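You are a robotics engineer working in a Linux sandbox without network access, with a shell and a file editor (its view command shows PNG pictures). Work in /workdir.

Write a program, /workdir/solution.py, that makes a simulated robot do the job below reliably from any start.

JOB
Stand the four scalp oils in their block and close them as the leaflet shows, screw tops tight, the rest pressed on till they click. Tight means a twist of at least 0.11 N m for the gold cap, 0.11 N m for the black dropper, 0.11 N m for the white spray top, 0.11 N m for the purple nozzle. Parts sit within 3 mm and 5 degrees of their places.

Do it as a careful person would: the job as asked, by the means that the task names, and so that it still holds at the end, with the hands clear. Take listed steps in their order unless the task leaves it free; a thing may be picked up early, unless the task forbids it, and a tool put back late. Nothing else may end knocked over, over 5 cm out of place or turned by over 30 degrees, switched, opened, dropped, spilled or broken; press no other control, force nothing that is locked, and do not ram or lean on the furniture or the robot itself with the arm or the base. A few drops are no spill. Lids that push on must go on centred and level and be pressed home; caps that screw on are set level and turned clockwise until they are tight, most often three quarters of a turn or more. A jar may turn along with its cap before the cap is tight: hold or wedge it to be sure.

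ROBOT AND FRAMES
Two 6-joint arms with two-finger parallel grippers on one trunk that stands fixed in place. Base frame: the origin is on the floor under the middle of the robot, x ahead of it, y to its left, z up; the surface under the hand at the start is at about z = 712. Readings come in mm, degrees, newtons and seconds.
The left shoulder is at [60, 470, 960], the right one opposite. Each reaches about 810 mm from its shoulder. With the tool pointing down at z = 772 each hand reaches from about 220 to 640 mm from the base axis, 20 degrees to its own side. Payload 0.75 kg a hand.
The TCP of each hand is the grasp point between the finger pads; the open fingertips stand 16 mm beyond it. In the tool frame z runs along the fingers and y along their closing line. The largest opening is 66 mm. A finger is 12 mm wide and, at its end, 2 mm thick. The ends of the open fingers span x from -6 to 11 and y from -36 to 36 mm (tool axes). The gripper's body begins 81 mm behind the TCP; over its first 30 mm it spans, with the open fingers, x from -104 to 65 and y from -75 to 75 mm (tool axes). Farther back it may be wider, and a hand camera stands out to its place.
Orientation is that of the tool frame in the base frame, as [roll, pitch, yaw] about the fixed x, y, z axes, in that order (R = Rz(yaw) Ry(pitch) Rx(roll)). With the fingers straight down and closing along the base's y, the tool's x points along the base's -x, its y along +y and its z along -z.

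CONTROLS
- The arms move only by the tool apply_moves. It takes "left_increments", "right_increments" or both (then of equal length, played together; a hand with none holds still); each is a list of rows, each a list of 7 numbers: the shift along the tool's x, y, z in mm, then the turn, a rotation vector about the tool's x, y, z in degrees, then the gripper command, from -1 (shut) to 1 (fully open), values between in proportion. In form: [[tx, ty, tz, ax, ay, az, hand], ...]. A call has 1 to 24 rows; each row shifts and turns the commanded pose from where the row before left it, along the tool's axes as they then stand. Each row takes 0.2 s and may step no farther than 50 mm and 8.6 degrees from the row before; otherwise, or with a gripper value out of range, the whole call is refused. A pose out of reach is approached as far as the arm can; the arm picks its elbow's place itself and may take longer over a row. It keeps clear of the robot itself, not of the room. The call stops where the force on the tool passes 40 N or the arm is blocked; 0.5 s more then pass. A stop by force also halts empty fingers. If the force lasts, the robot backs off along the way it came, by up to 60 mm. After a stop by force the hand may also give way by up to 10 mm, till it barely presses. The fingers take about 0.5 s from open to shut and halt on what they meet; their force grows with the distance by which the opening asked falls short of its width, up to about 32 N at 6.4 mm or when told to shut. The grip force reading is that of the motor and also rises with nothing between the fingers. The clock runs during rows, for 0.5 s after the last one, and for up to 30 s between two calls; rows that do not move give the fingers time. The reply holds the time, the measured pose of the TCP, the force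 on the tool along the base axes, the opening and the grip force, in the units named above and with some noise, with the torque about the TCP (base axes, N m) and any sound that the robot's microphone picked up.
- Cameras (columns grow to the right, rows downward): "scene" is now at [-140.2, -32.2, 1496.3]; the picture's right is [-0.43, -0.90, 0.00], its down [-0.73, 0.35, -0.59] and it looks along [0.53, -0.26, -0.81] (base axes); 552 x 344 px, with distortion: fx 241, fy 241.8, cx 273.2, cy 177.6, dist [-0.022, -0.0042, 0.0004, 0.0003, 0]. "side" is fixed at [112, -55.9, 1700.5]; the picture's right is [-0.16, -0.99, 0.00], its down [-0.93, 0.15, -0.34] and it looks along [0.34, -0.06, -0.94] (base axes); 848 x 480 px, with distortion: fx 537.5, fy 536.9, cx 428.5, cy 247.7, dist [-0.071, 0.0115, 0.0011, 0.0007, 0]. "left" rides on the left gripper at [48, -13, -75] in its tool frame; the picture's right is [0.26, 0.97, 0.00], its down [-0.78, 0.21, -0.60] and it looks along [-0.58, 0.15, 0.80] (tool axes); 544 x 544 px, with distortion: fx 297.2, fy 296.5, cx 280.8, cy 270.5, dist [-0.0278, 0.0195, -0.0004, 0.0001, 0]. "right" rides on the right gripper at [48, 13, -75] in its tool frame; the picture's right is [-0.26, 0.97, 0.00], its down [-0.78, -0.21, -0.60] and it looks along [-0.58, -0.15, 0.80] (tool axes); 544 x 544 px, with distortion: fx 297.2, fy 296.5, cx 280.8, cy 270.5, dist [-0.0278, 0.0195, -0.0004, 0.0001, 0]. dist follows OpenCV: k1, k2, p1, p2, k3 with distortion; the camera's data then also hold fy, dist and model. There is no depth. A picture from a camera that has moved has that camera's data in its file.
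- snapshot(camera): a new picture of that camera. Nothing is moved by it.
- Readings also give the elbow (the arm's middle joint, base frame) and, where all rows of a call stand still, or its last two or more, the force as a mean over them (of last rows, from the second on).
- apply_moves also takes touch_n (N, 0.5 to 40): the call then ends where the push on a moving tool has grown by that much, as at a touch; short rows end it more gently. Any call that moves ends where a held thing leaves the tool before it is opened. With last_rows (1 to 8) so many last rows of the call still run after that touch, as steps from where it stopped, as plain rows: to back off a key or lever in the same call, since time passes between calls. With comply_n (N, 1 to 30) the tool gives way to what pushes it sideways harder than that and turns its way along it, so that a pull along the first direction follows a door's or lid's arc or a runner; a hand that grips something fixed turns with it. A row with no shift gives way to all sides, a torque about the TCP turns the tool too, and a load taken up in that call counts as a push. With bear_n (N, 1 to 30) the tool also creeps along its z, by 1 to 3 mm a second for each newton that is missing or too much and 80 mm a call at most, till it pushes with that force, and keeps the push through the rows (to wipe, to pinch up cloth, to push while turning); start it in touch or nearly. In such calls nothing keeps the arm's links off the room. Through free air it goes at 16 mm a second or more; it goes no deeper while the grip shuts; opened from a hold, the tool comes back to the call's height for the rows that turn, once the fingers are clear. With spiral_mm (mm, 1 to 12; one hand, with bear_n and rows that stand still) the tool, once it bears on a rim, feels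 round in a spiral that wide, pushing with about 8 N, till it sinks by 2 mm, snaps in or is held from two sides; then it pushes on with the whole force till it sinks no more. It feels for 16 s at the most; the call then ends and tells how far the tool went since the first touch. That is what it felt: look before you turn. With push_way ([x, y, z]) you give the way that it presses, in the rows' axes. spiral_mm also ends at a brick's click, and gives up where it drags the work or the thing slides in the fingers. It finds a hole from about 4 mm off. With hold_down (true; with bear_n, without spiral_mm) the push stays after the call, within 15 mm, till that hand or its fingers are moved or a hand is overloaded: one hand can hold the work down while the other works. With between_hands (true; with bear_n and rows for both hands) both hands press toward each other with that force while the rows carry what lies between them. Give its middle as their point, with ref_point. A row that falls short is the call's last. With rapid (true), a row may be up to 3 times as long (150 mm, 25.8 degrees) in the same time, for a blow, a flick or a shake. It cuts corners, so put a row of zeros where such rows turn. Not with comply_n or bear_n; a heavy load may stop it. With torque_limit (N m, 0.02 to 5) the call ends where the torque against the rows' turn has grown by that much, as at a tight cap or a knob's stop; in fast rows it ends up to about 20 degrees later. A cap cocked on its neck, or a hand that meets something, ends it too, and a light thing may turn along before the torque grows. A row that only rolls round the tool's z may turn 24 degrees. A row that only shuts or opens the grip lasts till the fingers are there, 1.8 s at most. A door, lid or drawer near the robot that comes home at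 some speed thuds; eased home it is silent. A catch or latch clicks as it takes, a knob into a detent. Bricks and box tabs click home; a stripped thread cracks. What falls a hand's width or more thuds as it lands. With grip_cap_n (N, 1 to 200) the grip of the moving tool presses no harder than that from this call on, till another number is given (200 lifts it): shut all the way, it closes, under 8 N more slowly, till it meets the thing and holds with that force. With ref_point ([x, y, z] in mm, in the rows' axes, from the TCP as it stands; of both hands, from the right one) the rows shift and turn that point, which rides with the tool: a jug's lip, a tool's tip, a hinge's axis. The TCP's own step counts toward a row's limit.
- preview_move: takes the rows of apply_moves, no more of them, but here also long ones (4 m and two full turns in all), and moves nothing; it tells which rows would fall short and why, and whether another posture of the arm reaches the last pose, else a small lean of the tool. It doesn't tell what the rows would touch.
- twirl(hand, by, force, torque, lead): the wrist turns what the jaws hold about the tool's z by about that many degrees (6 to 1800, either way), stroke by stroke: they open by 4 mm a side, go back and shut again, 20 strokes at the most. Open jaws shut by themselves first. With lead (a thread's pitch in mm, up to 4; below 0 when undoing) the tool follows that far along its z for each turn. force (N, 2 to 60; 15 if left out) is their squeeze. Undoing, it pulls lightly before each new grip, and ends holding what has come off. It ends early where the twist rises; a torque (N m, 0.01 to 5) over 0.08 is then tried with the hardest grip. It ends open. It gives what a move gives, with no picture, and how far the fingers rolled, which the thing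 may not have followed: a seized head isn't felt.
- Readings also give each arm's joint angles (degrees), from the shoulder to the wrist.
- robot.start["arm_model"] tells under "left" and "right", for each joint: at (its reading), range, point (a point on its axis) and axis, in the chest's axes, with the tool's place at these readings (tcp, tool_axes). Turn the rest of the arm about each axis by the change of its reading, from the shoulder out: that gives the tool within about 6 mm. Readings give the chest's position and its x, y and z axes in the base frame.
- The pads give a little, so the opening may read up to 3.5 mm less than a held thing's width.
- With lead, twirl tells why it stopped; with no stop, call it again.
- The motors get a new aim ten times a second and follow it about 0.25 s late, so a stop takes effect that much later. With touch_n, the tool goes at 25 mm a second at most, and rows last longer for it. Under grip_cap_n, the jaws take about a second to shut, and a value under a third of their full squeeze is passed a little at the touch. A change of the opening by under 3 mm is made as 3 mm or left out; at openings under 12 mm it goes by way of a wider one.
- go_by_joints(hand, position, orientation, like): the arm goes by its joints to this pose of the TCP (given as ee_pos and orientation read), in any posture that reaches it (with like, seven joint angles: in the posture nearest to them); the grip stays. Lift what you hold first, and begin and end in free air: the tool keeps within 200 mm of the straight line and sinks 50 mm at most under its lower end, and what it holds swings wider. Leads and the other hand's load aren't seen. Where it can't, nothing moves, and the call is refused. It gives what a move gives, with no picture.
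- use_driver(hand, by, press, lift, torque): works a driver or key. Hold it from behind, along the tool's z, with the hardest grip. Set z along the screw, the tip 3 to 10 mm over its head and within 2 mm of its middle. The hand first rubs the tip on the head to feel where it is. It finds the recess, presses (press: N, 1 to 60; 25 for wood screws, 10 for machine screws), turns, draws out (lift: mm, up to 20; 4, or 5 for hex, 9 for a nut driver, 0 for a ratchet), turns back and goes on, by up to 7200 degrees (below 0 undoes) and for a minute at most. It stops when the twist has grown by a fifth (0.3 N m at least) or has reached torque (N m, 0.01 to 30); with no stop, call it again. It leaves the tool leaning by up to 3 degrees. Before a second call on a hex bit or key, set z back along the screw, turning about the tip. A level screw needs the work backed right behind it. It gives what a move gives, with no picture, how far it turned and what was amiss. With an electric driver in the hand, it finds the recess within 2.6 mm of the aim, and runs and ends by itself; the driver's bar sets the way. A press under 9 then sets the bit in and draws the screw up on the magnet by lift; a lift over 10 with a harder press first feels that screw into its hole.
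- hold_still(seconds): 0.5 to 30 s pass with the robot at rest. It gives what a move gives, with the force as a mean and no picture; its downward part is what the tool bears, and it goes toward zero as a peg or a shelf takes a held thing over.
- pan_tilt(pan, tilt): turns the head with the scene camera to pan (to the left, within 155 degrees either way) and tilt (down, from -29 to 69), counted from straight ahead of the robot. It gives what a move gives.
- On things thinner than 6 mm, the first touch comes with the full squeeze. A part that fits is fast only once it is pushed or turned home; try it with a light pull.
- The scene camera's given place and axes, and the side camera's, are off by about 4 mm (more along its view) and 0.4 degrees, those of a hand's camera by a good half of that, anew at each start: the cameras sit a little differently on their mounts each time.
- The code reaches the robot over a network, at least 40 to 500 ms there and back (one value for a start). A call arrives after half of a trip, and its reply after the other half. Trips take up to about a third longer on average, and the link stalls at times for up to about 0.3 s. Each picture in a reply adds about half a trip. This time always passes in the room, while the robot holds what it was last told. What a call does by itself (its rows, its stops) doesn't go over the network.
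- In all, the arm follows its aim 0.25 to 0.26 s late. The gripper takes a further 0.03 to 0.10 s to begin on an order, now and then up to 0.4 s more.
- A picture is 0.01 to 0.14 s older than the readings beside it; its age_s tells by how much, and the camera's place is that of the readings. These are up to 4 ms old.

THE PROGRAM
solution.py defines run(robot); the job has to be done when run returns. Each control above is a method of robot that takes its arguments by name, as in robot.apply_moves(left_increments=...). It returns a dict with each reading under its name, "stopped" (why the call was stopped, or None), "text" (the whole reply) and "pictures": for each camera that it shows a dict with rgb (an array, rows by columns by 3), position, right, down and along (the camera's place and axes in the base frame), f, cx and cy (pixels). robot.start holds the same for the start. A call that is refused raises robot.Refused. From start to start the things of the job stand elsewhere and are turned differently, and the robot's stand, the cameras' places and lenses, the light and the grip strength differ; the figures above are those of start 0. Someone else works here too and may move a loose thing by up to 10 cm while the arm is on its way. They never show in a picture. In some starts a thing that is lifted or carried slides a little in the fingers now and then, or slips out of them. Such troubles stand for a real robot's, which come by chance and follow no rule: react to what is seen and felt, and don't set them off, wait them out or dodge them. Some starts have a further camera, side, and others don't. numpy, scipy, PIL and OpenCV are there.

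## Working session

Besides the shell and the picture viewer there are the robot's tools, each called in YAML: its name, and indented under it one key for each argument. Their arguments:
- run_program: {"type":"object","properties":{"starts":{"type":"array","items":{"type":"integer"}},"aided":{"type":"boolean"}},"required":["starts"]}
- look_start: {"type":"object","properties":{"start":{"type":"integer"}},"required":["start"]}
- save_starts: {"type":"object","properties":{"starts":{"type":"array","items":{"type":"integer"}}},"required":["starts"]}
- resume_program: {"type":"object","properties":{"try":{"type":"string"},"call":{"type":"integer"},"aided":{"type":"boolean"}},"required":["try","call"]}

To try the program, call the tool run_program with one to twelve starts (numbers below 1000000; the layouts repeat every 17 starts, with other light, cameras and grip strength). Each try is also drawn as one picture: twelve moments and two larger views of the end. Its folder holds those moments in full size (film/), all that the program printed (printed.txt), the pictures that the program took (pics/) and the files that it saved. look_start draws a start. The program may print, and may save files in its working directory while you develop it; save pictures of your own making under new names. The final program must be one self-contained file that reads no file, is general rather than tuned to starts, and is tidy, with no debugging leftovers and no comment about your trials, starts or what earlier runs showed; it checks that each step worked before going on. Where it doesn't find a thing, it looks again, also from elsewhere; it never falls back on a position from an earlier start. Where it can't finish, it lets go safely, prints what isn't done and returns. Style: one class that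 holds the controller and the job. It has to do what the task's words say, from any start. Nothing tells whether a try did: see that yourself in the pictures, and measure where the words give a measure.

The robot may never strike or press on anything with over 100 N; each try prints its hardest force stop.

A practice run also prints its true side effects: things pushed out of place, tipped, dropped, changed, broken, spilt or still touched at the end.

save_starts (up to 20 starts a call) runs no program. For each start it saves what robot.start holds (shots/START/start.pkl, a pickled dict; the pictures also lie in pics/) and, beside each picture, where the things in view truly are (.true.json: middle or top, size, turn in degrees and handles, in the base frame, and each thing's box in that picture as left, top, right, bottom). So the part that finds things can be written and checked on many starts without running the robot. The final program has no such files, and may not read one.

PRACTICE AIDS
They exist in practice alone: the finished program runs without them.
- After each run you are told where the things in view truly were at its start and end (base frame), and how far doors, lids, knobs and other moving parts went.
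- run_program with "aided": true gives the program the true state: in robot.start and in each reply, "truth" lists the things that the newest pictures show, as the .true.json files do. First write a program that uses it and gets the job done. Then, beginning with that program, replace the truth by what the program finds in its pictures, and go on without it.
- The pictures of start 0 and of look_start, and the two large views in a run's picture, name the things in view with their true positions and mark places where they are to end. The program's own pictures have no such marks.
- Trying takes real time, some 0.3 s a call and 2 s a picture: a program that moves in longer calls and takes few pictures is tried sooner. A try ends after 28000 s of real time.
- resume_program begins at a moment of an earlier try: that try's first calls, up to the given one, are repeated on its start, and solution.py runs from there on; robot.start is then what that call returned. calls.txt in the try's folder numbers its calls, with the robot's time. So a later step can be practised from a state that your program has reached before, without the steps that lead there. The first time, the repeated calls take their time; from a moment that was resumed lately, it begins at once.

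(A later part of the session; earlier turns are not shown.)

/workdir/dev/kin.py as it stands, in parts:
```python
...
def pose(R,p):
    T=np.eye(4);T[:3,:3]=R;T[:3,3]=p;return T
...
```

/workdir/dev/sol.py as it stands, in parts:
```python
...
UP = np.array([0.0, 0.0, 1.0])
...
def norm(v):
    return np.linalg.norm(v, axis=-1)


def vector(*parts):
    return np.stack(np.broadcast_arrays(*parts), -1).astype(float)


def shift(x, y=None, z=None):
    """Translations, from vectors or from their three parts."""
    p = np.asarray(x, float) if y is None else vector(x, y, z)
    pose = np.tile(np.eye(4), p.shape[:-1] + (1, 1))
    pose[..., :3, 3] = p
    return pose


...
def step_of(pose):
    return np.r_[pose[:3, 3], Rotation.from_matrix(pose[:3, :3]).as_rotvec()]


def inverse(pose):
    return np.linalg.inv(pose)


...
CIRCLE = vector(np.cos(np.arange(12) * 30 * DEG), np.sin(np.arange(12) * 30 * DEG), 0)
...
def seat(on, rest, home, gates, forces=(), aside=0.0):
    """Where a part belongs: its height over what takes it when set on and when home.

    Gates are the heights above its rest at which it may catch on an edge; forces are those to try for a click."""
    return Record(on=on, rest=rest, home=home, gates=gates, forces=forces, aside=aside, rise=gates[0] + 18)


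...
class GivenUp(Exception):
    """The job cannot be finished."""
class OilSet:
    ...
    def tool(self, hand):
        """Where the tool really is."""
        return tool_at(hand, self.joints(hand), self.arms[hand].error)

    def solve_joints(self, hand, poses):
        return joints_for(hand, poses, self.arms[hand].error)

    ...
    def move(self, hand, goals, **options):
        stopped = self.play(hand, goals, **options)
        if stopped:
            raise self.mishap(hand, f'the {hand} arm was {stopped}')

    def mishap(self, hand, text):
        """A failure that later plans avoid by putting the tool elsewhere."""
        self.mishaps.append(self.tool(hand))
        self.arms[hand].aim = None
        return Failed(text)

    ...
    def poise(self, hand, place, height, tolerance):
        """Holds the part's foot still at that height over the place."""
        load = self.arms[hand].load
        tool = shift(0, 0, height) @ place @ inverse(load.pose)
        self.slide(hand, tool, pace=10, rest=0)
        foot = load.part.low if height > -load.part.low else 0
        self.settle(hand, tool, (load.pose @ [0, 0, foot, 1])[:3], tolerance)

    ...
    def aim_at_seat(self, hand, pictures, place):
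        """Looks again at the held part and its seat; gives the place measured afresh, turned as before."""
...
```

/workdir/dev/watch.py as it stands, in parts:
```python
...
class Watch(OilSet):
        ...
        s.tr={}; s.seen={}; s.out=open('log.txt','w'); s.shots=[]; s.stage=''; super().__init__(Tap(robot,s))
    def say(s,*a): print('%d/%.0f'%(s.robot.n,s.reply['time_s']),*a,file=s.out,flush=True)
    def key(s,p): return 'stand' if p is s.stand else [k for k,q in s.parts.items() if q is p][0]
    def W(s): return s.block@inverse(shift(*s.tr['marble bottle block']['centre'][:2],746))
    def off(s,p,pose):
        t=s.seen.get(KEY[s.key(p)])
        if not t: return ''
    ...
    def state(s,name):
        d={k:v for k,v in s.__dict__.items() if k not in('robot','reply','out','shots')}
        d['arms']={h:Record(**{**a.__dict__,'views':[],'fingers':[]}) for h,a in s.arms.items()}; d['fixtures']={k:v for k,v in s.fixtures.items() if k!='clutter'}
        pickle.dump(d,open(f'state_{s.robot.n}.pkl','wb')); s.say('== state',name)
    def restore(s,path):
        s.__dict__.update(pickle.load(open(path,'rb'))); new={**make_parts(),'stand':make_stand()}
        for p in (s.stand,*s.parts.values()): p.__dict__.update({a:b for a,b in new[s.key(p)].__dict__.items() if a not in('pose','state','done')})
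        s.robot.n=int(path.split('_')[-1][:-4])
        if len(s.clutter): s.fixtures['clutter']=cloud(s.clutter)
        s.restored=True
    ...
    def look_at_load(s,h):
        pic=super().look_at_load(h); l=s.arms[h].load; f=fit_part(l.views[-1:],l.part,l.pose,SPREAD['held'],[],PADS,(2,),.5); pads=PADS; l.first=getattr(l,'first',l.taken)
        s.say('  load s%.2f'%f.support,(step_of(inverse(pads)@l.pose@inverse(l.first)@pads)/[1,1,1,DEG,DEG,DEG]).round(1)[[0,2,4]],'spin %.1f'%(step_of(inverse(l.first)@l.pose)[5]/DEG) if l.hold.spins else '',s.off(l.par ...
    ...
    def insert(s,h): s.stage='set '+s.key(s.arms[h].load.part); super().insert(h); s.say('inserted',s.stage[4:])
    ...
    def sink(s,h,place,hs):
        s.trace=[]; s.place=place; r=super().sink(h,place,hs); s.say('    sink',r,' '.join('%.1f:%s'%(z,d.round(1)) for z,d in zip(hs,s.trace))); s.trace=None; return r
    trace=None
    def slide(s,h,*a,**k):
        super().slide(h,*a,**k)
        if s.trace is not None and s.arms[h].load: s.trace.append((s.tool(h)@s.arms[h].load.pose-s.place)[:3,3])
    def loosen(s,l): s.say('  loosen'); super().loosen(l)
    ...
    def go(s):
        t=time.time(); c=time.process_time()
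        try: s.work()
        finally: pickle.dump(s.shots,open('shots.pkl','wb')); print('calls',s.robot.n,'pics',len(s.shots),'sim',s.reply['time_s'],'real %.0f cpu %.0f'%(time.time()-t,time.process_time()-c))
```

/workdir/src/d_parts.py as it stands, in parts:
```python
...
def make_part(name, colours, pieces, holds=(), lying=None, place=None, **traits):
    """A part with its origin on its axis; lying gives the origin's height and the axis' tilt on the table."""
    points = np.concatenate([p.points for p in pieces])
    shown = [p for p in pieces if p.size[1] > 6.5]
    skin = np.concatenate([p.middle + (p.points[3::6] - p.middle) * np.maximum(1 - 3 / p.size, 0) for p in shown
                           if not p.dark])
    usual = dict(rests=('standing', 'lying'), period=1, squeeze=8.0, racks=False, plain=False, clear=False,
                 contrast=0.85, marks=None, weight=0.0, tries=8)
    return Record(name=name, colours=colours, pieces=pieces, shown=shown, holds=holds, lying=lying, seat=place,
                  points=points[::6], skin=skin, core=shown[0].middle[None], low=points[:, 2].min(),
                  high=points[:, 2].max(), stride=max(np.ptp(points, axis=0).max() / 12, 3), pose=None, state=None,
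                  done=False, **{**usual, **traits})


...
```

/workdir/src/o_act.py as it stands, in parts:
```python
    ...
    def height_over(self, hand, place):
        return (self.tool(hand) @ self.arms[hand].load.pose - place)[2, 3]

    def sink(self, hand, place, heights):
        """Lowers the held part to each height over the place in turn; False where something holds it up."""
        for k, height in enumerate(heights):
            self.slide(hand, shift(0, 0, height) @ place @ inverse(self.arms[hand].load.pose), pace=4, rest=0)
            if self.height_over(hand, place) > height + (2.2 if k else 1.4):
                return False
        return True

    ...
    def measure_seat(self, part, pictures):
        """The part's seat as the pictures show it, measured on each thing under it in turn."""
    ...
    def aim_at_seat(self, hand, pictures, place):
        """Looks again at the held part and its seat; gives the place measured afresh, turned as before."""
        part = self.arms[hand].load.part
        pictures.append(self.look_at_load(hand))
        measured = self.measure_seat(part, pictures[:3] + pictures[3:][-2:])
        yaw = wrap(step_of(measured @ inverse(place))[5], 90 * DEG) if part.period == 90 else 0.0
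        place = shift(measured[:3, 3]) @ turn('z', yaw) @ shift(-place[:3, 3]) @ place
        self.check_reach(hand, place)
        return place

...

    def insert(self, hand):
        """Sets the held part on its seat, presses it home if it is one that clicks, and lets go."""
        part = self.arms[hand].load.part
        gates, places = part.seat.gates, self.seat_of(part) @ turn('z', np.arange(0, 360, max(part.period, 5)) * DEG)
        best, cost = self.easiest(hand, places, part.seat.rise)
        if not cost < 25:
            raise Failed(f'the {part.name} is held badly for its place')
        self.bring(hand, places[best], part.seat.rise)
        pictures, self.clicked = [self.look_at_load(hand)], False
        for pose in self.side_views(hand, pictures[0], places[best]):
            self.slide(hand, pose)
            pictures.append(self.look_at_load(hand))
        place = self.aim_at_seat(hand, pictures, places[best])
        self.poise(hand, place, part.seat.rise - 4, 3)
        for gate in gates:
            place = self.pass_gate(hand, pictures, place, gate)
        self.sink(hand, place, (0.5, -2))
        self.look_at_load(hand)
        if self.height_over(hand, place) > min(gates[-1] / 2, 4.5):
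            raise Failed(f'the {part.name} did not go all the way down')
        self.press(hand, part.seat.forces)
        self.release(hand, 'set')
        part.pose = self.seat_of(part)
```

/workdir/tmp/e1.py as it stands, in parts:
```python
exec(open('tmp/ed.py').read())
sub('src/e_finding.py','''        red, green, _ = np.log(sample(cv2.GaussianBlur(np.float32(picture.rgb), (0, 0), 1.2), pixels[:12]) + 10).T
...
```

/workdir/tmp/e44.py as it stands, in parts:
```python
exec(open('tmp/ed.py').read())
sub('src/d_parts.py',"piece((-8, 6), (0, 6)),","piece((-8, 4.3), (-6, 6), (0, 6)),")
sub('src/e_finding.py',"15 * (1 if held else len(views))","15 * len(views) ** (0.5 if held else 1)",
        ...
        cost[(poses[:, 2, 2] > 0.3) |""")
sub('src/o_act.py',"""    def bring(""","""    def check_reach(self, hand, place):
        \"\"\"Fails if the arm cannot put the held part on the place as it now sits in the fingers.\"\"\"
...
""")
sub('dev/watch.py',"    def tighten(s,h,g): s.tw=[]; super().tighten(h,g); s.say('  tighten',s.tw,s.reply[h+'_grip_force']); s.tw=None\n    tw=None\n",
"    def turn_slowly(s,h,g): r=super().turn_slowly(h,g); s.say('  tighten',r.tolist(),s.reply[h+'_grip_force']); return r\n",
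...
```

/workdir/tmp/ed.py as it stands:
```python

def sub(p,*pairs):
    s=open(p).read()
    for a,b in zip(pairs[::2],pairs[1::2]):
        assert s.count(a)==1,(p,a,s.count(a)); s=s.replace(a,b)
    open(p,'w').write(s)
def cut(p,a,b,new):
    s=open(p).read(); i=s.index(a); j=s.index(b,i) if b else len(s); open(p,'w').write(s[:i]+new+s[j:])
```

```bash
cd /workdir && cat src/a_geometry.py | sed -n 60,176p
```

```text
def inverse(pose):
    return np.linalg.inv(pose)


def apply(pose, points):
    return points @ np.swapaxes(pose[..., :3, :3], -1, -2) + pose[..., None, :3, 3]


def angle_between(a, b):
    return np.arccos(np.clip((unit(a) * unit(b)).sum(-1), -1, 1))


def wrap(angle, period=2 * np.pi):
    return (angle + period / 2) % period - period / 2


CIRCLE = vector(np.cos(np.arange(12) * 30 * DEG), np.sin(np.arange(12) * 30 * DEG), 0)


def grid(*axes):
    """All combinations of the given values, one flat array for each axis."""
    return [a.ravel() for a in np.meshgrid(*axes, indexing='ij')]


def between(start, end, count):
    """Poses on the straight way from start (left out) to end."""
    spin = step_of(inverse(start) @ end) * [0, 0, 0, 1, 1, 1]
    return np.array([shift((end - start)[:3, 3] * k) @ start @ pose_of(spin * k)
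                     for k in np.arange(1, count + 1) / count])


def tool_pose(point, heading, lean=0.0, roll=0.0):
    """Fingers down, their tips swung out along the heading by lean, the hand camera at the back."""
    return shift(point) @ turn('z', heading) @ turn('y', np.pi - lean) @ turn('z', roll)


# ---------------------------------------------------------------- the arms

HANDS = ('left', 'right')
SIDE = {'left': 1, 'right': -1}
SHOULDER = {hand: np.array([60, 470 * SIDE[hand], 960.0]) for hand in HANDS}
JOINT_SIGN = {'left': np.array([-1, 1, 1, -1, 1, -1]), 'right': np.ones(6)}
UPPER_ARM, ELBOW_OFFSET, FOREARM, HAND_LENGTH = 305.85, 11.227 * DEG, 300.0, 199.75
JOINT_LOW = np.array([-150, -100, 24, -165, 12, -172]) * DEG
JOINT_HIGH = np.array([150, 66, 168, 165, 123, 172]) * DEG
JOINT_GIVE = np.array([0.15, 0.154, 0.144, 0.7, 0.3, 0.7]) * DEG  # per N m
JOINT_FRICTION = np.array([0.15, 0.19, 0.17, 0.11, 0.21, 0.14]) * DEG
GEAR_LOSS = np.array([0.3, 0.58, 0.55, 0.0, 0.2, 0.0])  # friction that grows with the load
CAMERA_MOUNT = {hand: shift(47.7, -12.6 * SIDE[hand], -75.3) @ turn('z', (90 - 14.83 * SIDE[hand]) * DEG)
                @ turn('x', -36.65 * DEG) for hand in HANDS}

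# How far an arm may differ from its readings: joint zeros, the arm's foot, the camera's seat.
ERROR_SPREAD = np.r_[[4 * DEG] * 6, [6] * 3, [1 * DEG] * 3, [4] * 3, [0.25 * DEG] * 3]


def joint_frames(q):
    """The frames of the six joints and of the tool, seen from the shoulder."""
    links = (turn('z', q[..., 0]),
             turn('y', q[..., 1] + ELBOW_OFFSET),
             shift(0, 0, UPPER_ARM) @ turn('y', q[..., 2] - ELBOW_OFFSET - np.pi / 2),
             turn('x', q[..., 3]),
             shift(FOREARM, 0, 0) @ turn('y', q[..., 4]),
             turn('x', q[..., 5]),
             shift(HAND_LENGTH, 0, 0) @ turn('y', np.pi / 2))
    return list(itertools.accumulate(links, np.matmul))


def arm_foot(hand, error):
    return shift(SHOULDER[hand]) @ pose_of(error[6:12])


def tool_at(hand, q, error=np.zeros(18)):
    return arm_foot(hand, error) @ joint_frames(q + error[:6])[-1]


def joints_for(hand, pose, error=np.zeros(18)):
    """The joint readings that put the tool at the pose; the elbow is straight where it is too far."""
    pose = inverse(arm_foot(hand, error)) @ pose
    x, y, z = np.moveaxis(pose[..., :3, 3] - pose[..., :3, 2] * HAND_LENGTH, -1, 0)
    waist = np.arctan2(y, x)
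    cosine = (x * x + y * y + z * z - UPPER_ARM ** 2 - FOREARM ** 2) / (2 * UPPER_ARM * FOREARM)
    bend = np.arccos(np.clip(cosine, -1, 1))
    pitch = np.arctan2(np.hypot(x, y), z) - np.arctan2(FOREARM * np.sin(bend), UPPER_ARM + FOREARM * np.cos(bend))
    m = turn('y', np.pi / 2 - pitch - bend) @ turn('z', -waist) @ pose @ turn('y', -np.pi / 2)
    return vector(waist, pitch - ELBOW_OFFSET, bend + ELBOW_OFFSET, np.arctan2(m[..., 1, 0], -m[..., 2, 0]),
                  np.arccos(np.clip(m[..., 0, 0], -1, 1)), np.arctan2(m[..., 0, 1], m[..., 0, 2])) - error[:6]


def joint_room(q):
    """How far the joints are from the nearest limit; below zero they are beyond it."""
    return np.minimum(q - JOINT_LOW, JOINT_HIGH - q).min(-1)


def jacobian(q):
    """The tool's shift and turn for each joint's turn, a column for each joint."""
    frames = joint_frames(q)
    axes = np.array([frame[:3, k] for frame, k in zip(frames, (2, 1, 1, 0, 1, 0))])
    arms = np.array([(frames[-1] - frame)[:3, 3] for frame in frames[:6]])
    return np.c_[np.cross(axes, arms), axes].T


def gravity_torques(q):
    frames = joint_frames(q)
    weights = ((1, 7.8, (0, 0, 214)), (2, 3.1, (105, 0, 0)), (3, 4.0, (251, 0, 0)),
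               (4, 1.1, (47, 0, 0)), (5, 5.9, (100, 0, 10)))
    torques = np.zeros(6)
    for link, weight, centre in weights:
        centre = apply(frames[link], np.array([centre]))[0]
        for j, k in enumerate((2, 1, 1, 0, 1, 0)[:link + 1]):
            torques[j] += np.cross(centre - frames[j][:3, 3], -UP) @ frames[j][:3, k] * weight / 1000
    return torques


def heading_to(hand, point):
    away = np.asarray(point) - SHOULDER[hand]
    return np.arctan2(away[..., 1], away[..., 0])
```

```bash
cd /workdir && python3 - <<'E'
exec(open('tmp/ed.py').read())
sub('dev/watch.py',"    def say(s,*a): print('%d/%.0f'%(s.robot.n,s.reply['time_s']),*a,file=s.out,flush=True)",
"""    peak=0
    def say(s,*a):
        import resource; m=resource.getrusage(resource.RUSAGE_SELF).ru_maxrss/1024
        print('%d/%.0f'%(s.robot.n,s.reply['time_s']),*a,*(['RSS %.0f'%m] if m>s.peak+20 else []),file=s.out,flush=True)
        if m>s.peak+20: s.peak=m""")
sub('dev/watch.py',"if k not in('robot','reply','out','shots')","if k not in('robot','reply','out','shots','peak')")
E
cat tmp/aided.py; cat src/c_block.py | sed -n 1,75p; cat src/b_gripper.py
```

```text
import sys; sys.path.insert(0,'/workdir/dev')
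from watch import *
def run(robot): Watch(robot).go()


# ---------------------------------------------------------------- pictures

def project(picture, points, camera=None):
    local = apply(inverse(picture.camera if camera is None else camera), points)
    return local[..., :2] / np.maximum(local[..., 2:], 1.0) * picture.focus + picture.centre


def rays(picture, pixels):
    flat = (np.asarray(pixels) - picture.centre) / picture.focus
    return unit(vector(flat[..., 0], flat[..., 1], 1) @ picture.camera[:3, :3].T)


def on_level(picture, pixels, z):
    """Where the pixels' rays meet the level z."""
    eye, ray = picture.camera[:3, 3], rays(picture, pixels)
    return eye + ray * (z - eye[2]) / np.minimum(ray[..., 2:], -1e-3)


def sample(image, pixels):
    """The image's values at a row or a table of pixel places; zero outside."""
    places = np.asarray(pixels, np.float32).reshape(len(pixels), -1, 2)
    values = cv2.remap(image, places[..., 0], places[..., 1], cv2.INTER_LINEAR)
    return values.reshape(np.shape(pixels)[:-1] + image.shape[2:])


def fill_hull(mask, pixels, value):
    hull = cv2.convexHull(np.clip(pixels, -5000, 5000).astype(np.float32))
    cv2.fillConvexPoly(mask, np.round(hull * 16).astype(np.int32), value, shift=4)


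def edge_normals(picture, camera, points, tangents, outward):
    """The pixels of edge points and the unit normals there, turned to the outward side."""
    pixels = project(picture, points, camera)
    along = unit(project(picture, points + tangents * 0.2, camera) - pixels)
    normals = vector(-along[:, 1], along[:, 0])
    sides = ((project(picture, points + outward * 0.2, camera) - pixels) * normals).sum(1)
    return pixels, normals * np.sign(sides)[:, None]


def cross_lines(image, pixels, normals, reach):
    """The image along each normal, in half pixels, and the offsets of those samples."""
    offsets = np.arange(-reach, reach + 0.1, 0.5)
    lines = pixels[:, None] + normals[:, None] * offsets[:, None]
    aside = vector(-normals[:, 1], normals[:, 0])[:, None]
    return sum(sample(image, lines + aside * k) for k in (-1.5, 0, 1.5)) / 3, offsets


def strongest(score, offsets):
    """Each line's peak, the nearer one preferred: its offset to a fraction of a pixel and its height."""
    k = np.clip((score * np.exp(-0.5 * (offsets / offsets[-1]) ** 2)).argmax(1), 1, len(offsets) - 2)
    before, peak, after = (score[np.arange(len(k)), k + d] for d in (-1, 0, 1))
    return offsets[k] + 0.5 * np.clip(0.5 * (before - after) / np.minimum(before - 2 * peak + after, -1e-6), -1, 1), peak


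def find_edges(picture, camera, model, reach, seen=None):
    """Matches a model's edge points to the picture. Edges marked dark are darker on their outward side."""
    pixels, normals = edge_normals(picture, camera, model.points, model.tangents, model.outward)
    values, offsets = cross_lines(picture.lab, pixels, normals, reach + 1)
    slope = values[:, 2:] - values[:, :-2]
    offset, height = strongest(np.where(model.dark[:, None], -slope[..., 0], norm(slope * [1, 2, 2])), offsets[1:-1])
    good = (height > 1) & (sample(picture.clear if seen is None else seen, pixels) > 0.99)
    return Record(points=model.points[good], pixels=(pixels + normals * offset[:, None])[good], normals=normals[good])


def misses(picture, camera, edges):
    """How far the matched edge points lie from their edges, in pixels."""
    return ((project(picture, edges.points, camera) - edges.pixels) * edges.normals).sum(1)


def solve(residuals, start, scales, spread=None, softness=0.5, rounds=6, trust=1.0, slack=0.0):
    """Gauss-Newton steps that discount outliers; spread ties the unknowns to zero, with slack less so from afar."""
    x, scales = np.array(start, float), np.asarray(scales, float)
    for _ in range(rounds):


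# ---------------------------------------------------------------- the gripper and what it may hit

OPEN = 66.0


def box_points(xs, ys, zs, pitch=22):
    """Points on the faces of a box."""
    axes = [np.linspace(low, high, int(np.ceil((high - low) / pitch)) + 1) for low, high in (xs, ys, zs)]
    points = vector(*grid(*axes))
    return points[((points == points.min(0)) | (points == points.max(0))).any(1)]


GRIPPER_BODY = np.concatenate([box_points((-25, 25), (-76, 76), (-97, -73), 26),
                               box_points((38, 65), (-26, 26), (-92, -69), 27),
                               box_points((-112, -60), (-23, 23), (-140, -93), 27),
                               box_points((-27, 27), (-27, 27), (-230, -130), 54)])


def gripper_points(gap):
    """Points on the outside of the gripper, in the tool frame."""
    z = np.array([16, 8, 0, -8, -18, -30, -42, -55, -70])
    levels = (-70, -55, -14, 0, 16)
    back, front, thick = (np.interp(z, levels, v) for v in
                          ((-28, -28, -11, -6, -1.4), (31, 31, 16, 12, 8.4), (30, 27, 14, 8, 1.5)))
    fingers = [vector(x, side * (gap / 2 + y), z) for side in (-1, 1)
               for x, y in ((back, 0), (front, 0), (back / 2 + 1, thick), (front / 2 + 1, thick))]
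    return np.concatenate(fingers + [GRIPPER_BODY])


def box(pose, size, radius=0.0):
    """An obstacle around the pose's origin; radius rounds its edges along z."""
    return Record(into=inverse(pose), centre=pose[:3, 3], half=np.asarray(size, float) / 2, radius=radius, field=None)


def cloud(points, cell=8.0):
    """An obstacle made of measured points, as a table of distances; stray points are left out."""
    corner, shape = np.array([100.0, -900.0, TABLE]), (120, 200, 45)
    counts, _ = np.histogramdd((points - corner) / cell, shape, [(0, n) for n in shape])
    filled = (counts > 0) & (ndimage.uniform_filter(counts, 3) * 27 > 7.5)
    filled[-1, 0, 0] = True
    return Record(corner=corner, cell=cell, field=np.float32(ndimage.distance_transform_edt(~filled) * cell - cell))


def clearance(points, obstacles, limit=50.0):
    """The least distance of each set of points from the obstacles, up to the limit."""
    flat = points.reshape(-1, 3)
    least, (x, y, z) = np.full(len(flat), limit), flat.T.copy()
    for thing in obstacles:
        if thing.field is not None:
            cells = np.clip(((flat - thing.corner) / thing.cell).astype(int), 0, np.subtract(thing.field.shape, 1))
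            least = np.minimum(least, thing.field[tuple(cells.T)])
            continue
        reach = np.abs(thing.into[:3, :3].T) @ thing.half + limit
        near = np.flatnonzero(z < thing.centre[2] + reach[2])
        near = near[(np.abs(x[near] - thing.centre[0]) < reach[0]) & (np.abs(y[near] - thing.centre[1]) < reach[1])]
        if len(near):
            beyond = np.abs(apply(thing.into, flat[near])) - thing.half + [thing.radius, thing.radius, 0]
            aside = norm(np.maximum(beyond[:, :2], 0)) + np.minimum(beyond[:, :2].max(1), 0) - thing.radius
            beyond = vector(aside, beyond[:, 2])
            least[near] = np.minimum(least[near], norm(np.maximum(beyond, 0)) + np.minimum(beyond.max(1), 0))
    return least.reshape(points.shape[:-1]).min(-1)


def view_poses(hand, target, distances, leans, rolls=range(-180, 180, 30), headings=(0,), above=16):
    """Tool poses from which the hand camera sees the target, that many degrees above its axis."""
    distance, lean, roll, heading = grid(distances, leans, rolls, headings)
    poses = tool_pose(target, heading_to(hand, target) + heading * DEG, lean * DEG, roll * DEG)
    sight = CAMERA_MOUNT[hand] @ turn('x', above * DEG) @ shift(0, 0, distance)
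    return poses @ shift(-sight[:, :3, 3])
```

```bash
cd /workdir && cat > tmp/exp_catch.py <<'E'
import sys; sys.path.insert(0,'/workdir/dev')
from watch import *
class X(Watch):
    def pass_gate(s,hand,pictures,place,gate):
        load=s.arms[hand].load
        if gate!=load.part.seat.gates[-1]: return super().pass_gate(hand,pictures,place,gate)
        res={}
        def at(p,h): return shift(0,0,h)@p@inverse(load.pose)
        def pos(): return (s.tool(hand)@load.pose-place)[:3,3].round(1)
        for r in (1.2,2.4):
          for a in (45,135,225,315):
            for strat in 'ABCD':
                s.poise(hand,place,gate+4.5,2); before=load.pose; s.loosen(load)
                place=s.aim_at_seat(hand,pictures,place)
                p=shift(r*np.cos(a*DEG),r*np.sin(a*DEG),0)@place
                s.poise(hand,p,gate+2.5,0.6); tr=[pos()]
                s.slide(hand,at(p,gate-2.2),pace=4,rest=0); tr.append(pos())
                if strat=='A': s.slide(hand,at(p,gate-4.5),pace=4,rest=0)
                if strat=='B': s.slide(hand,at(p,gate-8),pace=4,rest=0)
                if strat in 'CD':
                    R=2 if strat=='C' else 3.5
                    ring=np.r_[CIRCLE*R*np.linspace(.5,1,12)[:,None],CIRCLE[:6]*R,CIRCLE[6:]*R*np.linspace(1,0,6)[:,None]]
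                    s.move(hand,s.solve_joints(hand,shift(ring)@at(p,gate-3.5)),rest=0); tr.append(pos())
                    s.slide(hand,at(p,gate-4.5),pace=4,rest=0)
                tr.append(pos()); ok=tr[-1][2]<gate-3
                s.poise(hand,place,gate+4.5,3); s.loosen(load); b=load.pose; s.look_at_load(hand)
                d=step_of(inverse(PADS)@load.pose@inverse(b)@PADS)
                s.say('EXP',r,a,strat,ok,*tr,'tilt %.1f slide %.1f'%(d[4]/DEG,norm(d[:3]))); res.setdefault((r,strat),[]).append(int(ok))
        print(res); raise GivenUp('experiment over')
    def make_safe(s): pass
    def park(s,h):
        if s.arms[h].load is None: super().park(h)
def run(robot):
    s=X(robot); s.restore(STATE); s.go()
E
(cat tmp/exp_catch.py; echo "STATE='/workdir/runs/031_start55/state_849.pkl'") > solution.py
```

```text
(no output)
```

resume_program:
  try: "031_start55"
  call: 849
  aided: true

```text
start 55: the program ran to its end; ended at 1561 s after 366 calls; force stops 0; side effects: oils nozzle is still touched; picture: runs/032_start55/film.png
truly, at the start (base frame, mm): brown square bottle middle [414.0, 138.0, 752.0], turned -163.0 degrees; blue square bottle middle [639.0, 422.0, 752.0], turned 145.0 degrees; green square bottle middle [339.0, 86.0, 760.0], turned -47.0 degrees; pink square bottle middle [300.0, 237.0, 762.0], turned 2.0 degrees; roller ball plug middle [545.0, -131.0, 795.0], turned 1.0 degrees; gold cap middle [426.0, 202.0, 724.0], turned -141.0 degrees; black dropper middle [546.0, -186.0, 787.0], turned 1.0 degrees; white spray top middle [546.0, -241.0, 776.0], turned 1.0 degrees; clear spray cover middle [405.0, 4.0, 724.0], turned 165.0 degrees; purple nozzle middle [393.0, -248.0, 723.0], turned 114.0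 degrees; red tip cap middle [299.0, 10.0, 719.0], turned 80.0 degrees; copper spoon middle [346.0, -692.0, 720.0], turned 90.0 degrees; brass leg middle [346.0, -550.0, 765.0], turned 0.0 degrees; red candle cup middle [346.0, -835.0, 727.0], turned 0.0 degrees; marble bottle block middle [496.0, 90.0, 729.0], turned -90.0 degrees; brass leg middle [346.0, -500.0, 765.0], turned 0.0 degrees
truly, at the end (base frame, mm): brown square bottle middle [496.0, 186.0, 760.0], turned 178.0 degrees; blue square bottle middle [496.0, 124.0, 760.0], turned 88.0 degrees; green square bottle middle [496.0, 60.0, 768.0], turned -92.0 degrees; pink square bottle middle [496.0, -6.0, 770.0], turned 90.0 degrees; roller ball plug middle [496.0, 186.0, 803.0], turned -32.0 degrees; gold cap middle [496.0, 186.0, 803.0], turned -161.0 degrees; black dropper middle [496.0, 124.0, 782.0], turned -92.0 degrees; white spray top middle [496.0, 60.0, 787.0], turned -126.0 degrees; clear spray cover middle [496.0, 60.0, 832.0], turned 169.0 degrees; purple nozzle middle [496.0, -5.0, 849.0], turned 99.0 degrees; red tip cap middle [299.0, 10.0, 719.0], turned 80.0 degrees; marble bottle block middle [496.0, 90.0, 729.0], turned -90.0 degrees; dropper stand middle [545.0, -186.0, 752.0], turned -89.0 degrees; leaflet middle [709.0, 135.0, 845.0], turned -85.0 degrees; brass leg middle [346.0, -400.0, 765.0], turned 0.0 degrees
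{(1.2, 'A'): [0, 0, 1, 1], (1.2, 'B'): [0, 0, 1, 0], (1.2, 'C'): [1, 0, 1, 0], (1.2, 'D'): [0, 1, 0, 1], (2.4, 'A'): [0, 0, 0, 0], (2.4, 'B'): [0, 0, 0, 0], (2.4, 'C'): [0, 0, 1, 1], (2.4, 'D'): [0, 0, 0, 1]}
Stopped: experiment over
Not done: purple nozzle, red tip cap
calls 1215 pics 71 sim 1561.2 real 299 cpu 23
```

```bash
cd /workdir && grep -a "EXP\|RSS" runs/032_start55/log.txt | cut -c1-160;  grep -a " load " runs/032_start55/log.txt | sed -n '1~8p' | cut -c1-100
```

```text
849/1199 == state fetch RSS 155
870/1228   load s0.73 [ 0.6 -0.6  0.4]  err [-0.8  0.3 -0.8] tilt 0/1  RSS 181
878/1234 EXP 1.2 45 A False [ 1.   1.  11.4] [1.3 1.5 8.1] [1.8 2.  8.1] tilt 0.2 slide 0.1
887/1241 EXP 1.2 45 B False [ 0.8  0.9 11.3] [2.3 0.1 8.9] [3.2 1.2 8.3] tilt -0.1 slide 0.0
902/1257   load s0.77 [ 0.7 -0.6  0.6]  err [-1.3  0.2 -0.8] tilt 0/1  RSS 211
902/1257 EXP 1.2 45 C True [ 0.9  0.  11.1] [1.2 0.5 8.2] [ 0.8 -0.1  4.6] [ 0.9 -0.2  4.8] tilt -0.0 slide 0.0
913/1270 EXP 1.2 45 D False [ 0.9  0.9 11.9] [1.1 2.  8. ] [1.3 1.7 7.6] [1.3 2.2 8.1] tilt 0.1 slide 0.2
923/1277 EXP 1.2 135 A False [-0.8  0.6 10.9] [-0.4  1.8  8.3] [0.4 2.7 8.3] tilt 0.0 slide 0.1
925/1278   load s0.73 [ 0.7 -0.5  0.6]  err [-1.3  0.6 -0.5] tilt 0/1  RSS 231
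935/1286 EXP 1.2 135 B False [-1.5  2.3 12.4] [-0.8  0.9  8.7] [0.2 1.9 8.1] tilt -0.0 slide 0.1
946/1299 EXP 1.2 135 C False [-1.1  1.1 11.9] [-1.2  1.5  8.1] [-0.8  1.9  9. ] [-0.7  2.   9. ] tilt 0.0 slide 0.1
959/1313   load s0.75 [ 0.7 -0.5  0.5]  err [-1.   0.5 -0.3] tilt 1/1  RSS 259
959/1313 EXP 1.2 135 D True [-1.7  2.1 12.1] [-1.1  0.   7.8] [-0.6 -0.5  4.4] [-0.7 -0.4  4.4] tilt -0.2 slide 0.1
970/1321 EXP 1.2 225 A True [-0.7 -1.1 11. ] [ 0.2 -0.7  7.6] [-0.3 -0.7  4.8] tilt 0.1 slide 0.2
981/1330   load s0.74 [ 0.8 -1.   0.5]  err [-0.9 -0.4  0.4] tilt 1/0  RSS 280
981/1330 EXP 1.2 225 B True [-0.8 -1.1 11.2] [ 0.3 -1.2  6.8] [ 0.4 -1.7  2.2] tilt -0.0 slide 0.4
990/1342 EXP 1.2 225 C True [-1.  -0.7 11.9] [-1.3 -1.   7.8] [-0.7 -1.3  4. ] [-0.5 -1.3  3.7] tilt -0.0 slide 0.0
1002/1356 EXP 1.2 225 D False [-0.9 -0.7 12.3] [-1.4  0.   8.1] [ 0.4 -0.9  5.6] [ 0.8 -0.1  6.9] tilt 0.1 slide 0.2
1004/1357   load s0.75 [ 0.7 -0.6  0.5]  err [-0.8  0.2 -0.5] tilt 0/1  RSS 302
1014/1364 EXP 1.2 315 A True [ 1.1 -1.9 11.6] [ 0.7 -1.2  8.1] [ 0.5 -1.4  4.9] tilt -0.0 slide 0.1
1022/1371 EXP 1.2 315 B False [ 0.9 -1.  12. ] [ 1.6 -0.5  9.1] [2.9 0.5 8.4] tilt -0.1 slide 0.0
1034/1384   load s0.72 [ 0.7 -0.7  0.4]  err [-0.6  0.1 -0.3] tilt 0/1  RSS 330
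1034/1384 EXP 1.2 315 C False [ 0.8 -0.7 11.4] [ 0.5 -0.4  8.5] [0.5 0.2 7.4] [0.8 0.4 7.5] tilt 0.0 slide 0.2
1044/1396 EXP 1.2 315 D True [ 0.4 -1.1 11.3] [ 1.7 -0.5  7.4] [ 1.1 -1.2  6.3] [ 0.9 -0.9  5.9] tilt 0.0 slide 0.1
1055/1404 EXP 2.4 45 A False [ 1.3  1.5 11. ] [2.1 1.3 9.3] [2.9 2.4 8.1] tilt -0.1 slide 0.1
1057/1406   load s0.76 [ 0.8 -0.7  0.7]  err [-1.  -0.1  0.2] tilt 0/1  RSS 352
1067/1414 EXP 2.4 45 B False [ 2.   0.8 11.1] [2.2 1.5 8. ] [3.7 3.3 8.3] tilt -0.1 slide 0.1
1078/1426 EXP 2.4 45 C False [ 1.7  1.8 12. ] [1.4 3.2 8.1] [2.1 2.5 8.1] [2.6 3.1 8.2] tilt -0.0 slide 0.0
1091/1441   load s0.75 [ 0.7 -0.5  0.6]  err [-0.7  0.5  0.3] tilt 0/1  RSS 379
1091/1441 EXP 2.4 45 D False [ 1.8  1.3 11.5] [2.  2.5 8.4] [2.2 3.9 8.1] [2.3 3.9 8.1] tilt 0.1 slide 0.0
1099/1446 EXP 2.4 135 A False [-1.7  1.8 11.1] [-1.7  3.   8.6] [-1.2  3.3  8.4] tilt 0.0 slide 0.0
1110/1455 EXP 2.4 135 B False [-1.6  1.8 11.1] [-0.2  1.6  8. ] [1.2 2.8 8.1] tilt 0.0 slide 0.0
1112/1456   load s0.73 [ 0.7 -0.5  0.5]  err [-0.6  0.5  0.2] tilt 0/1  RSS 401
1121/1468 EXP 2.4 135 C False [-1.6  1.5 11.4] [-1.1  2.7  7.8] [0.  3.6 8.1] [0.1 3.8 8.1] tilt -0.1 slide 0.0
1132/1480 EXP 2.4 135 D False [-2.1  1.9 11.3] [-1.5  1.9  8.6] [0.  1.4 6.3] [-0.   1.6  6.6] tilt 0.2 slide 0.1
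1144/1490   load s0.74 [ 0.7 -0.5  0.5]  err [-1.1 -0.2 -0.9] tilt 0/1  RSS 429
1144/1490 EXP 2.4 225 A False [-1.7 -1.6 11.7] [-1.8 -0.8  7.9] [-0.8 -0.7  7.2] tilt -0.0 slide 0.1
1151/1495 EXP 2.4 225 B False [-1.9 -1.9 11.5] [-1.9 -0.7  8.3] [-0.6 -0.1  8.2] tilt -0.1 slide 0.1
1162/1508 EXP 2.4 225 C True [-2.  -1.7 11.4] [-1.8 -0.8  8.3] [-2.  -1.7  4.8] [-1.7 -1.7  4.8] tilt -0.0 slide 0.1
1165/1509   load s0.75 [ 0.8 -0.6  0.7]  err [-0.6  0.5 -0. ] tilt 0/1  RSS 451
1171/1519 EXP 2.4 225 D False [-1.2 -2.  11.7] [-2.  -0.8  8.9] [-1.2 -2.   8.4] [-1.  -1.1  7.8] tilt 0.0 slide 0.1
1180/1526 EXP 2.4 315 A False [ 1.2 -1.4 11.6] [ 1.6 -0.9  7. ] [ 1.8 -0.8  7.1] tilt 0.1 slide 0.0
1189/1532   load s0.76 [ 0.7 -0.4  0.6]  err [-1.3  0.5 -0.4] tilt 0/1  RSS 478
1189/1532 EXP 2.4 315 B False [ 1.7 -1.6 10.9] [ 2.5 -1.1  8. ] [4.2 0.3 8.1] tilt -0.1 slide 0.1
1202/1547 EXP 2.4 315 C True [ 1.7 -1.  12. ] [ 1.2 -0.5  5.3] [ 1.2 -0.9  4.8] [ 1.  -0.4  3.4] tilt -0.1 slide 0.1
1215/1561 EXP 2.4 315 D True [ 1.7 -1.  12.6] [ 1.1 -1.   8.2] [ 1.  -1.6  6.2] [ 1.2 -0.9  4.7] tilt 0.0 slide 0.2
861/1221   load s0.68 [ 0.6 -0.5 -0.1]  err [-0.3  0.1  0.3] tilt 0/0 
891/1244   load s0.74 [ 0.7 -0.6  0.6]  err [-1.5  0.3  0.3] tilt 0/1 
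937/1287   load s0.75 [ 0.7 -0.5  0.6]  err [-0.4 -0.2 -0.8] tilt 0/1 
983/1332   load s0.74 [ 0.8 -0.7  0.6]  err [-1.3 -0.   0.4] tilt 0/1 
1024/1372   load s0.73 [ 0.7 -0.4  0.4]  err [-0.8  0.5 -0.1] tilt 0/1 
1069/1415   load s0.73 [ 0.7 -0.5  0.5]  err [-1.  -0.  -0.7] tilt 0/1 
1112/1456   load s0.73 [ 0.7 -0.5  0.5]  err [-0.6  0.5  0.2] tilt 0/1  RSS 401
1153/1496   load s0.70 [ 0.8 -0.7  0.7]  err [-1.1 -0.1 -0.3] tilt 0/0 
1191/1534   load s0.76 [ 0.7 -0.5  0.6]  err [-0.4  0.6 -0.3] tilt 0/1 
```

```bash
cd /workdir && cat > tmp/e1.py <<'E'
exec(open('tmp/ed.py').read())
cut('src/o_act.py','    def pass_gate','    def insert','''    def feel_in(self, hand, place, height):
        """Circles the held part with a light push on an edge; gives the place under it if it drops to the height."""
        load = self.arms[hand].load
        ring = np.r_[CIRCLE, CIRCLE] * np.interp(np.arange(24), (0, 11, 17, 23), (1, 2.2, 2.2, 0))[:, None]
        self.move(hand, self.solve_joints(hand, shift(ring + height * UP) @ place @ inverse(load.pose)), rest=0)
        x, y, z = (self.tool(hand) @ load.pose - place)[:3, 3]
        return shift(x, y, 0) @ place if z < height + 1.5 else None

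    def pass_gate(self, hand, pictures, place, gate):
        """Lowers the held part past an edge, after the last one to its rest; where it catches, it tries round about."""
        load = self.arms[hand].load
        heights, last = gate - np.array([2.2, 4.5]), gate == load.part.seat.gates[-1]
        if last:
            heights = np.r_[heights, np.arange(gate - 8, 2, -6)]
        for k in range(load.part.tries):
            self.poise(hand, place, gate + 4.5, 2)
            place = self.aim_at_seat(hand, pictures, place)
            spot = shift((k > 1) * min(0.4 + k / 5, 2) * vector(np.cos(2.4 * k), np.sin(2.4 * k), 0)) @ place
            self.poise(hand, spot, gate + 2.5, 0.6 if last else 1.5)
            if self.sink(hand, spot, heights):
                return spot
            if last and self.height_over(hand, spot) > gate - 2.5:
                spot = self.feel_in(hand, spot, gate - 3.8)
                if spot is not None and self.sink(hand, spot, heights[1:]):
                    return spot
            self.loosen(load)
        raise self.mishap(hand, f'the {load.part.name} would not go on')

''')
sub('src/o_act.py','''        measured = self.measure_seat(part, pictures[:3] + pictures[3:][-2:])
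''','''        del pictures[3:-2]
        measured = self.measure_seat(part, pictures)
''')
sub('src/d_parts.py','weight=0.0, tries=8)','weight=0.0, tries=10)')
sub('dev/watch.py','''    trace=None
''','''    def feel_in(s,h,place,z):
        a=(s.tool(h)@s.arms[h].load.pose-place)[:3,3]; r=super().feel_in(h,place,z); s.say('    feel',r is not None,'%.1f'%z,a.round(1),(s.tool(h)@s.arms[h].load.pose-place)[:3,3].round(1)); return r
    trace=None
''')
E
python3 tmp/e1.py && python3 dev/build.py && cp tmp/aided.py solution.py
```

```text
(no output)
```

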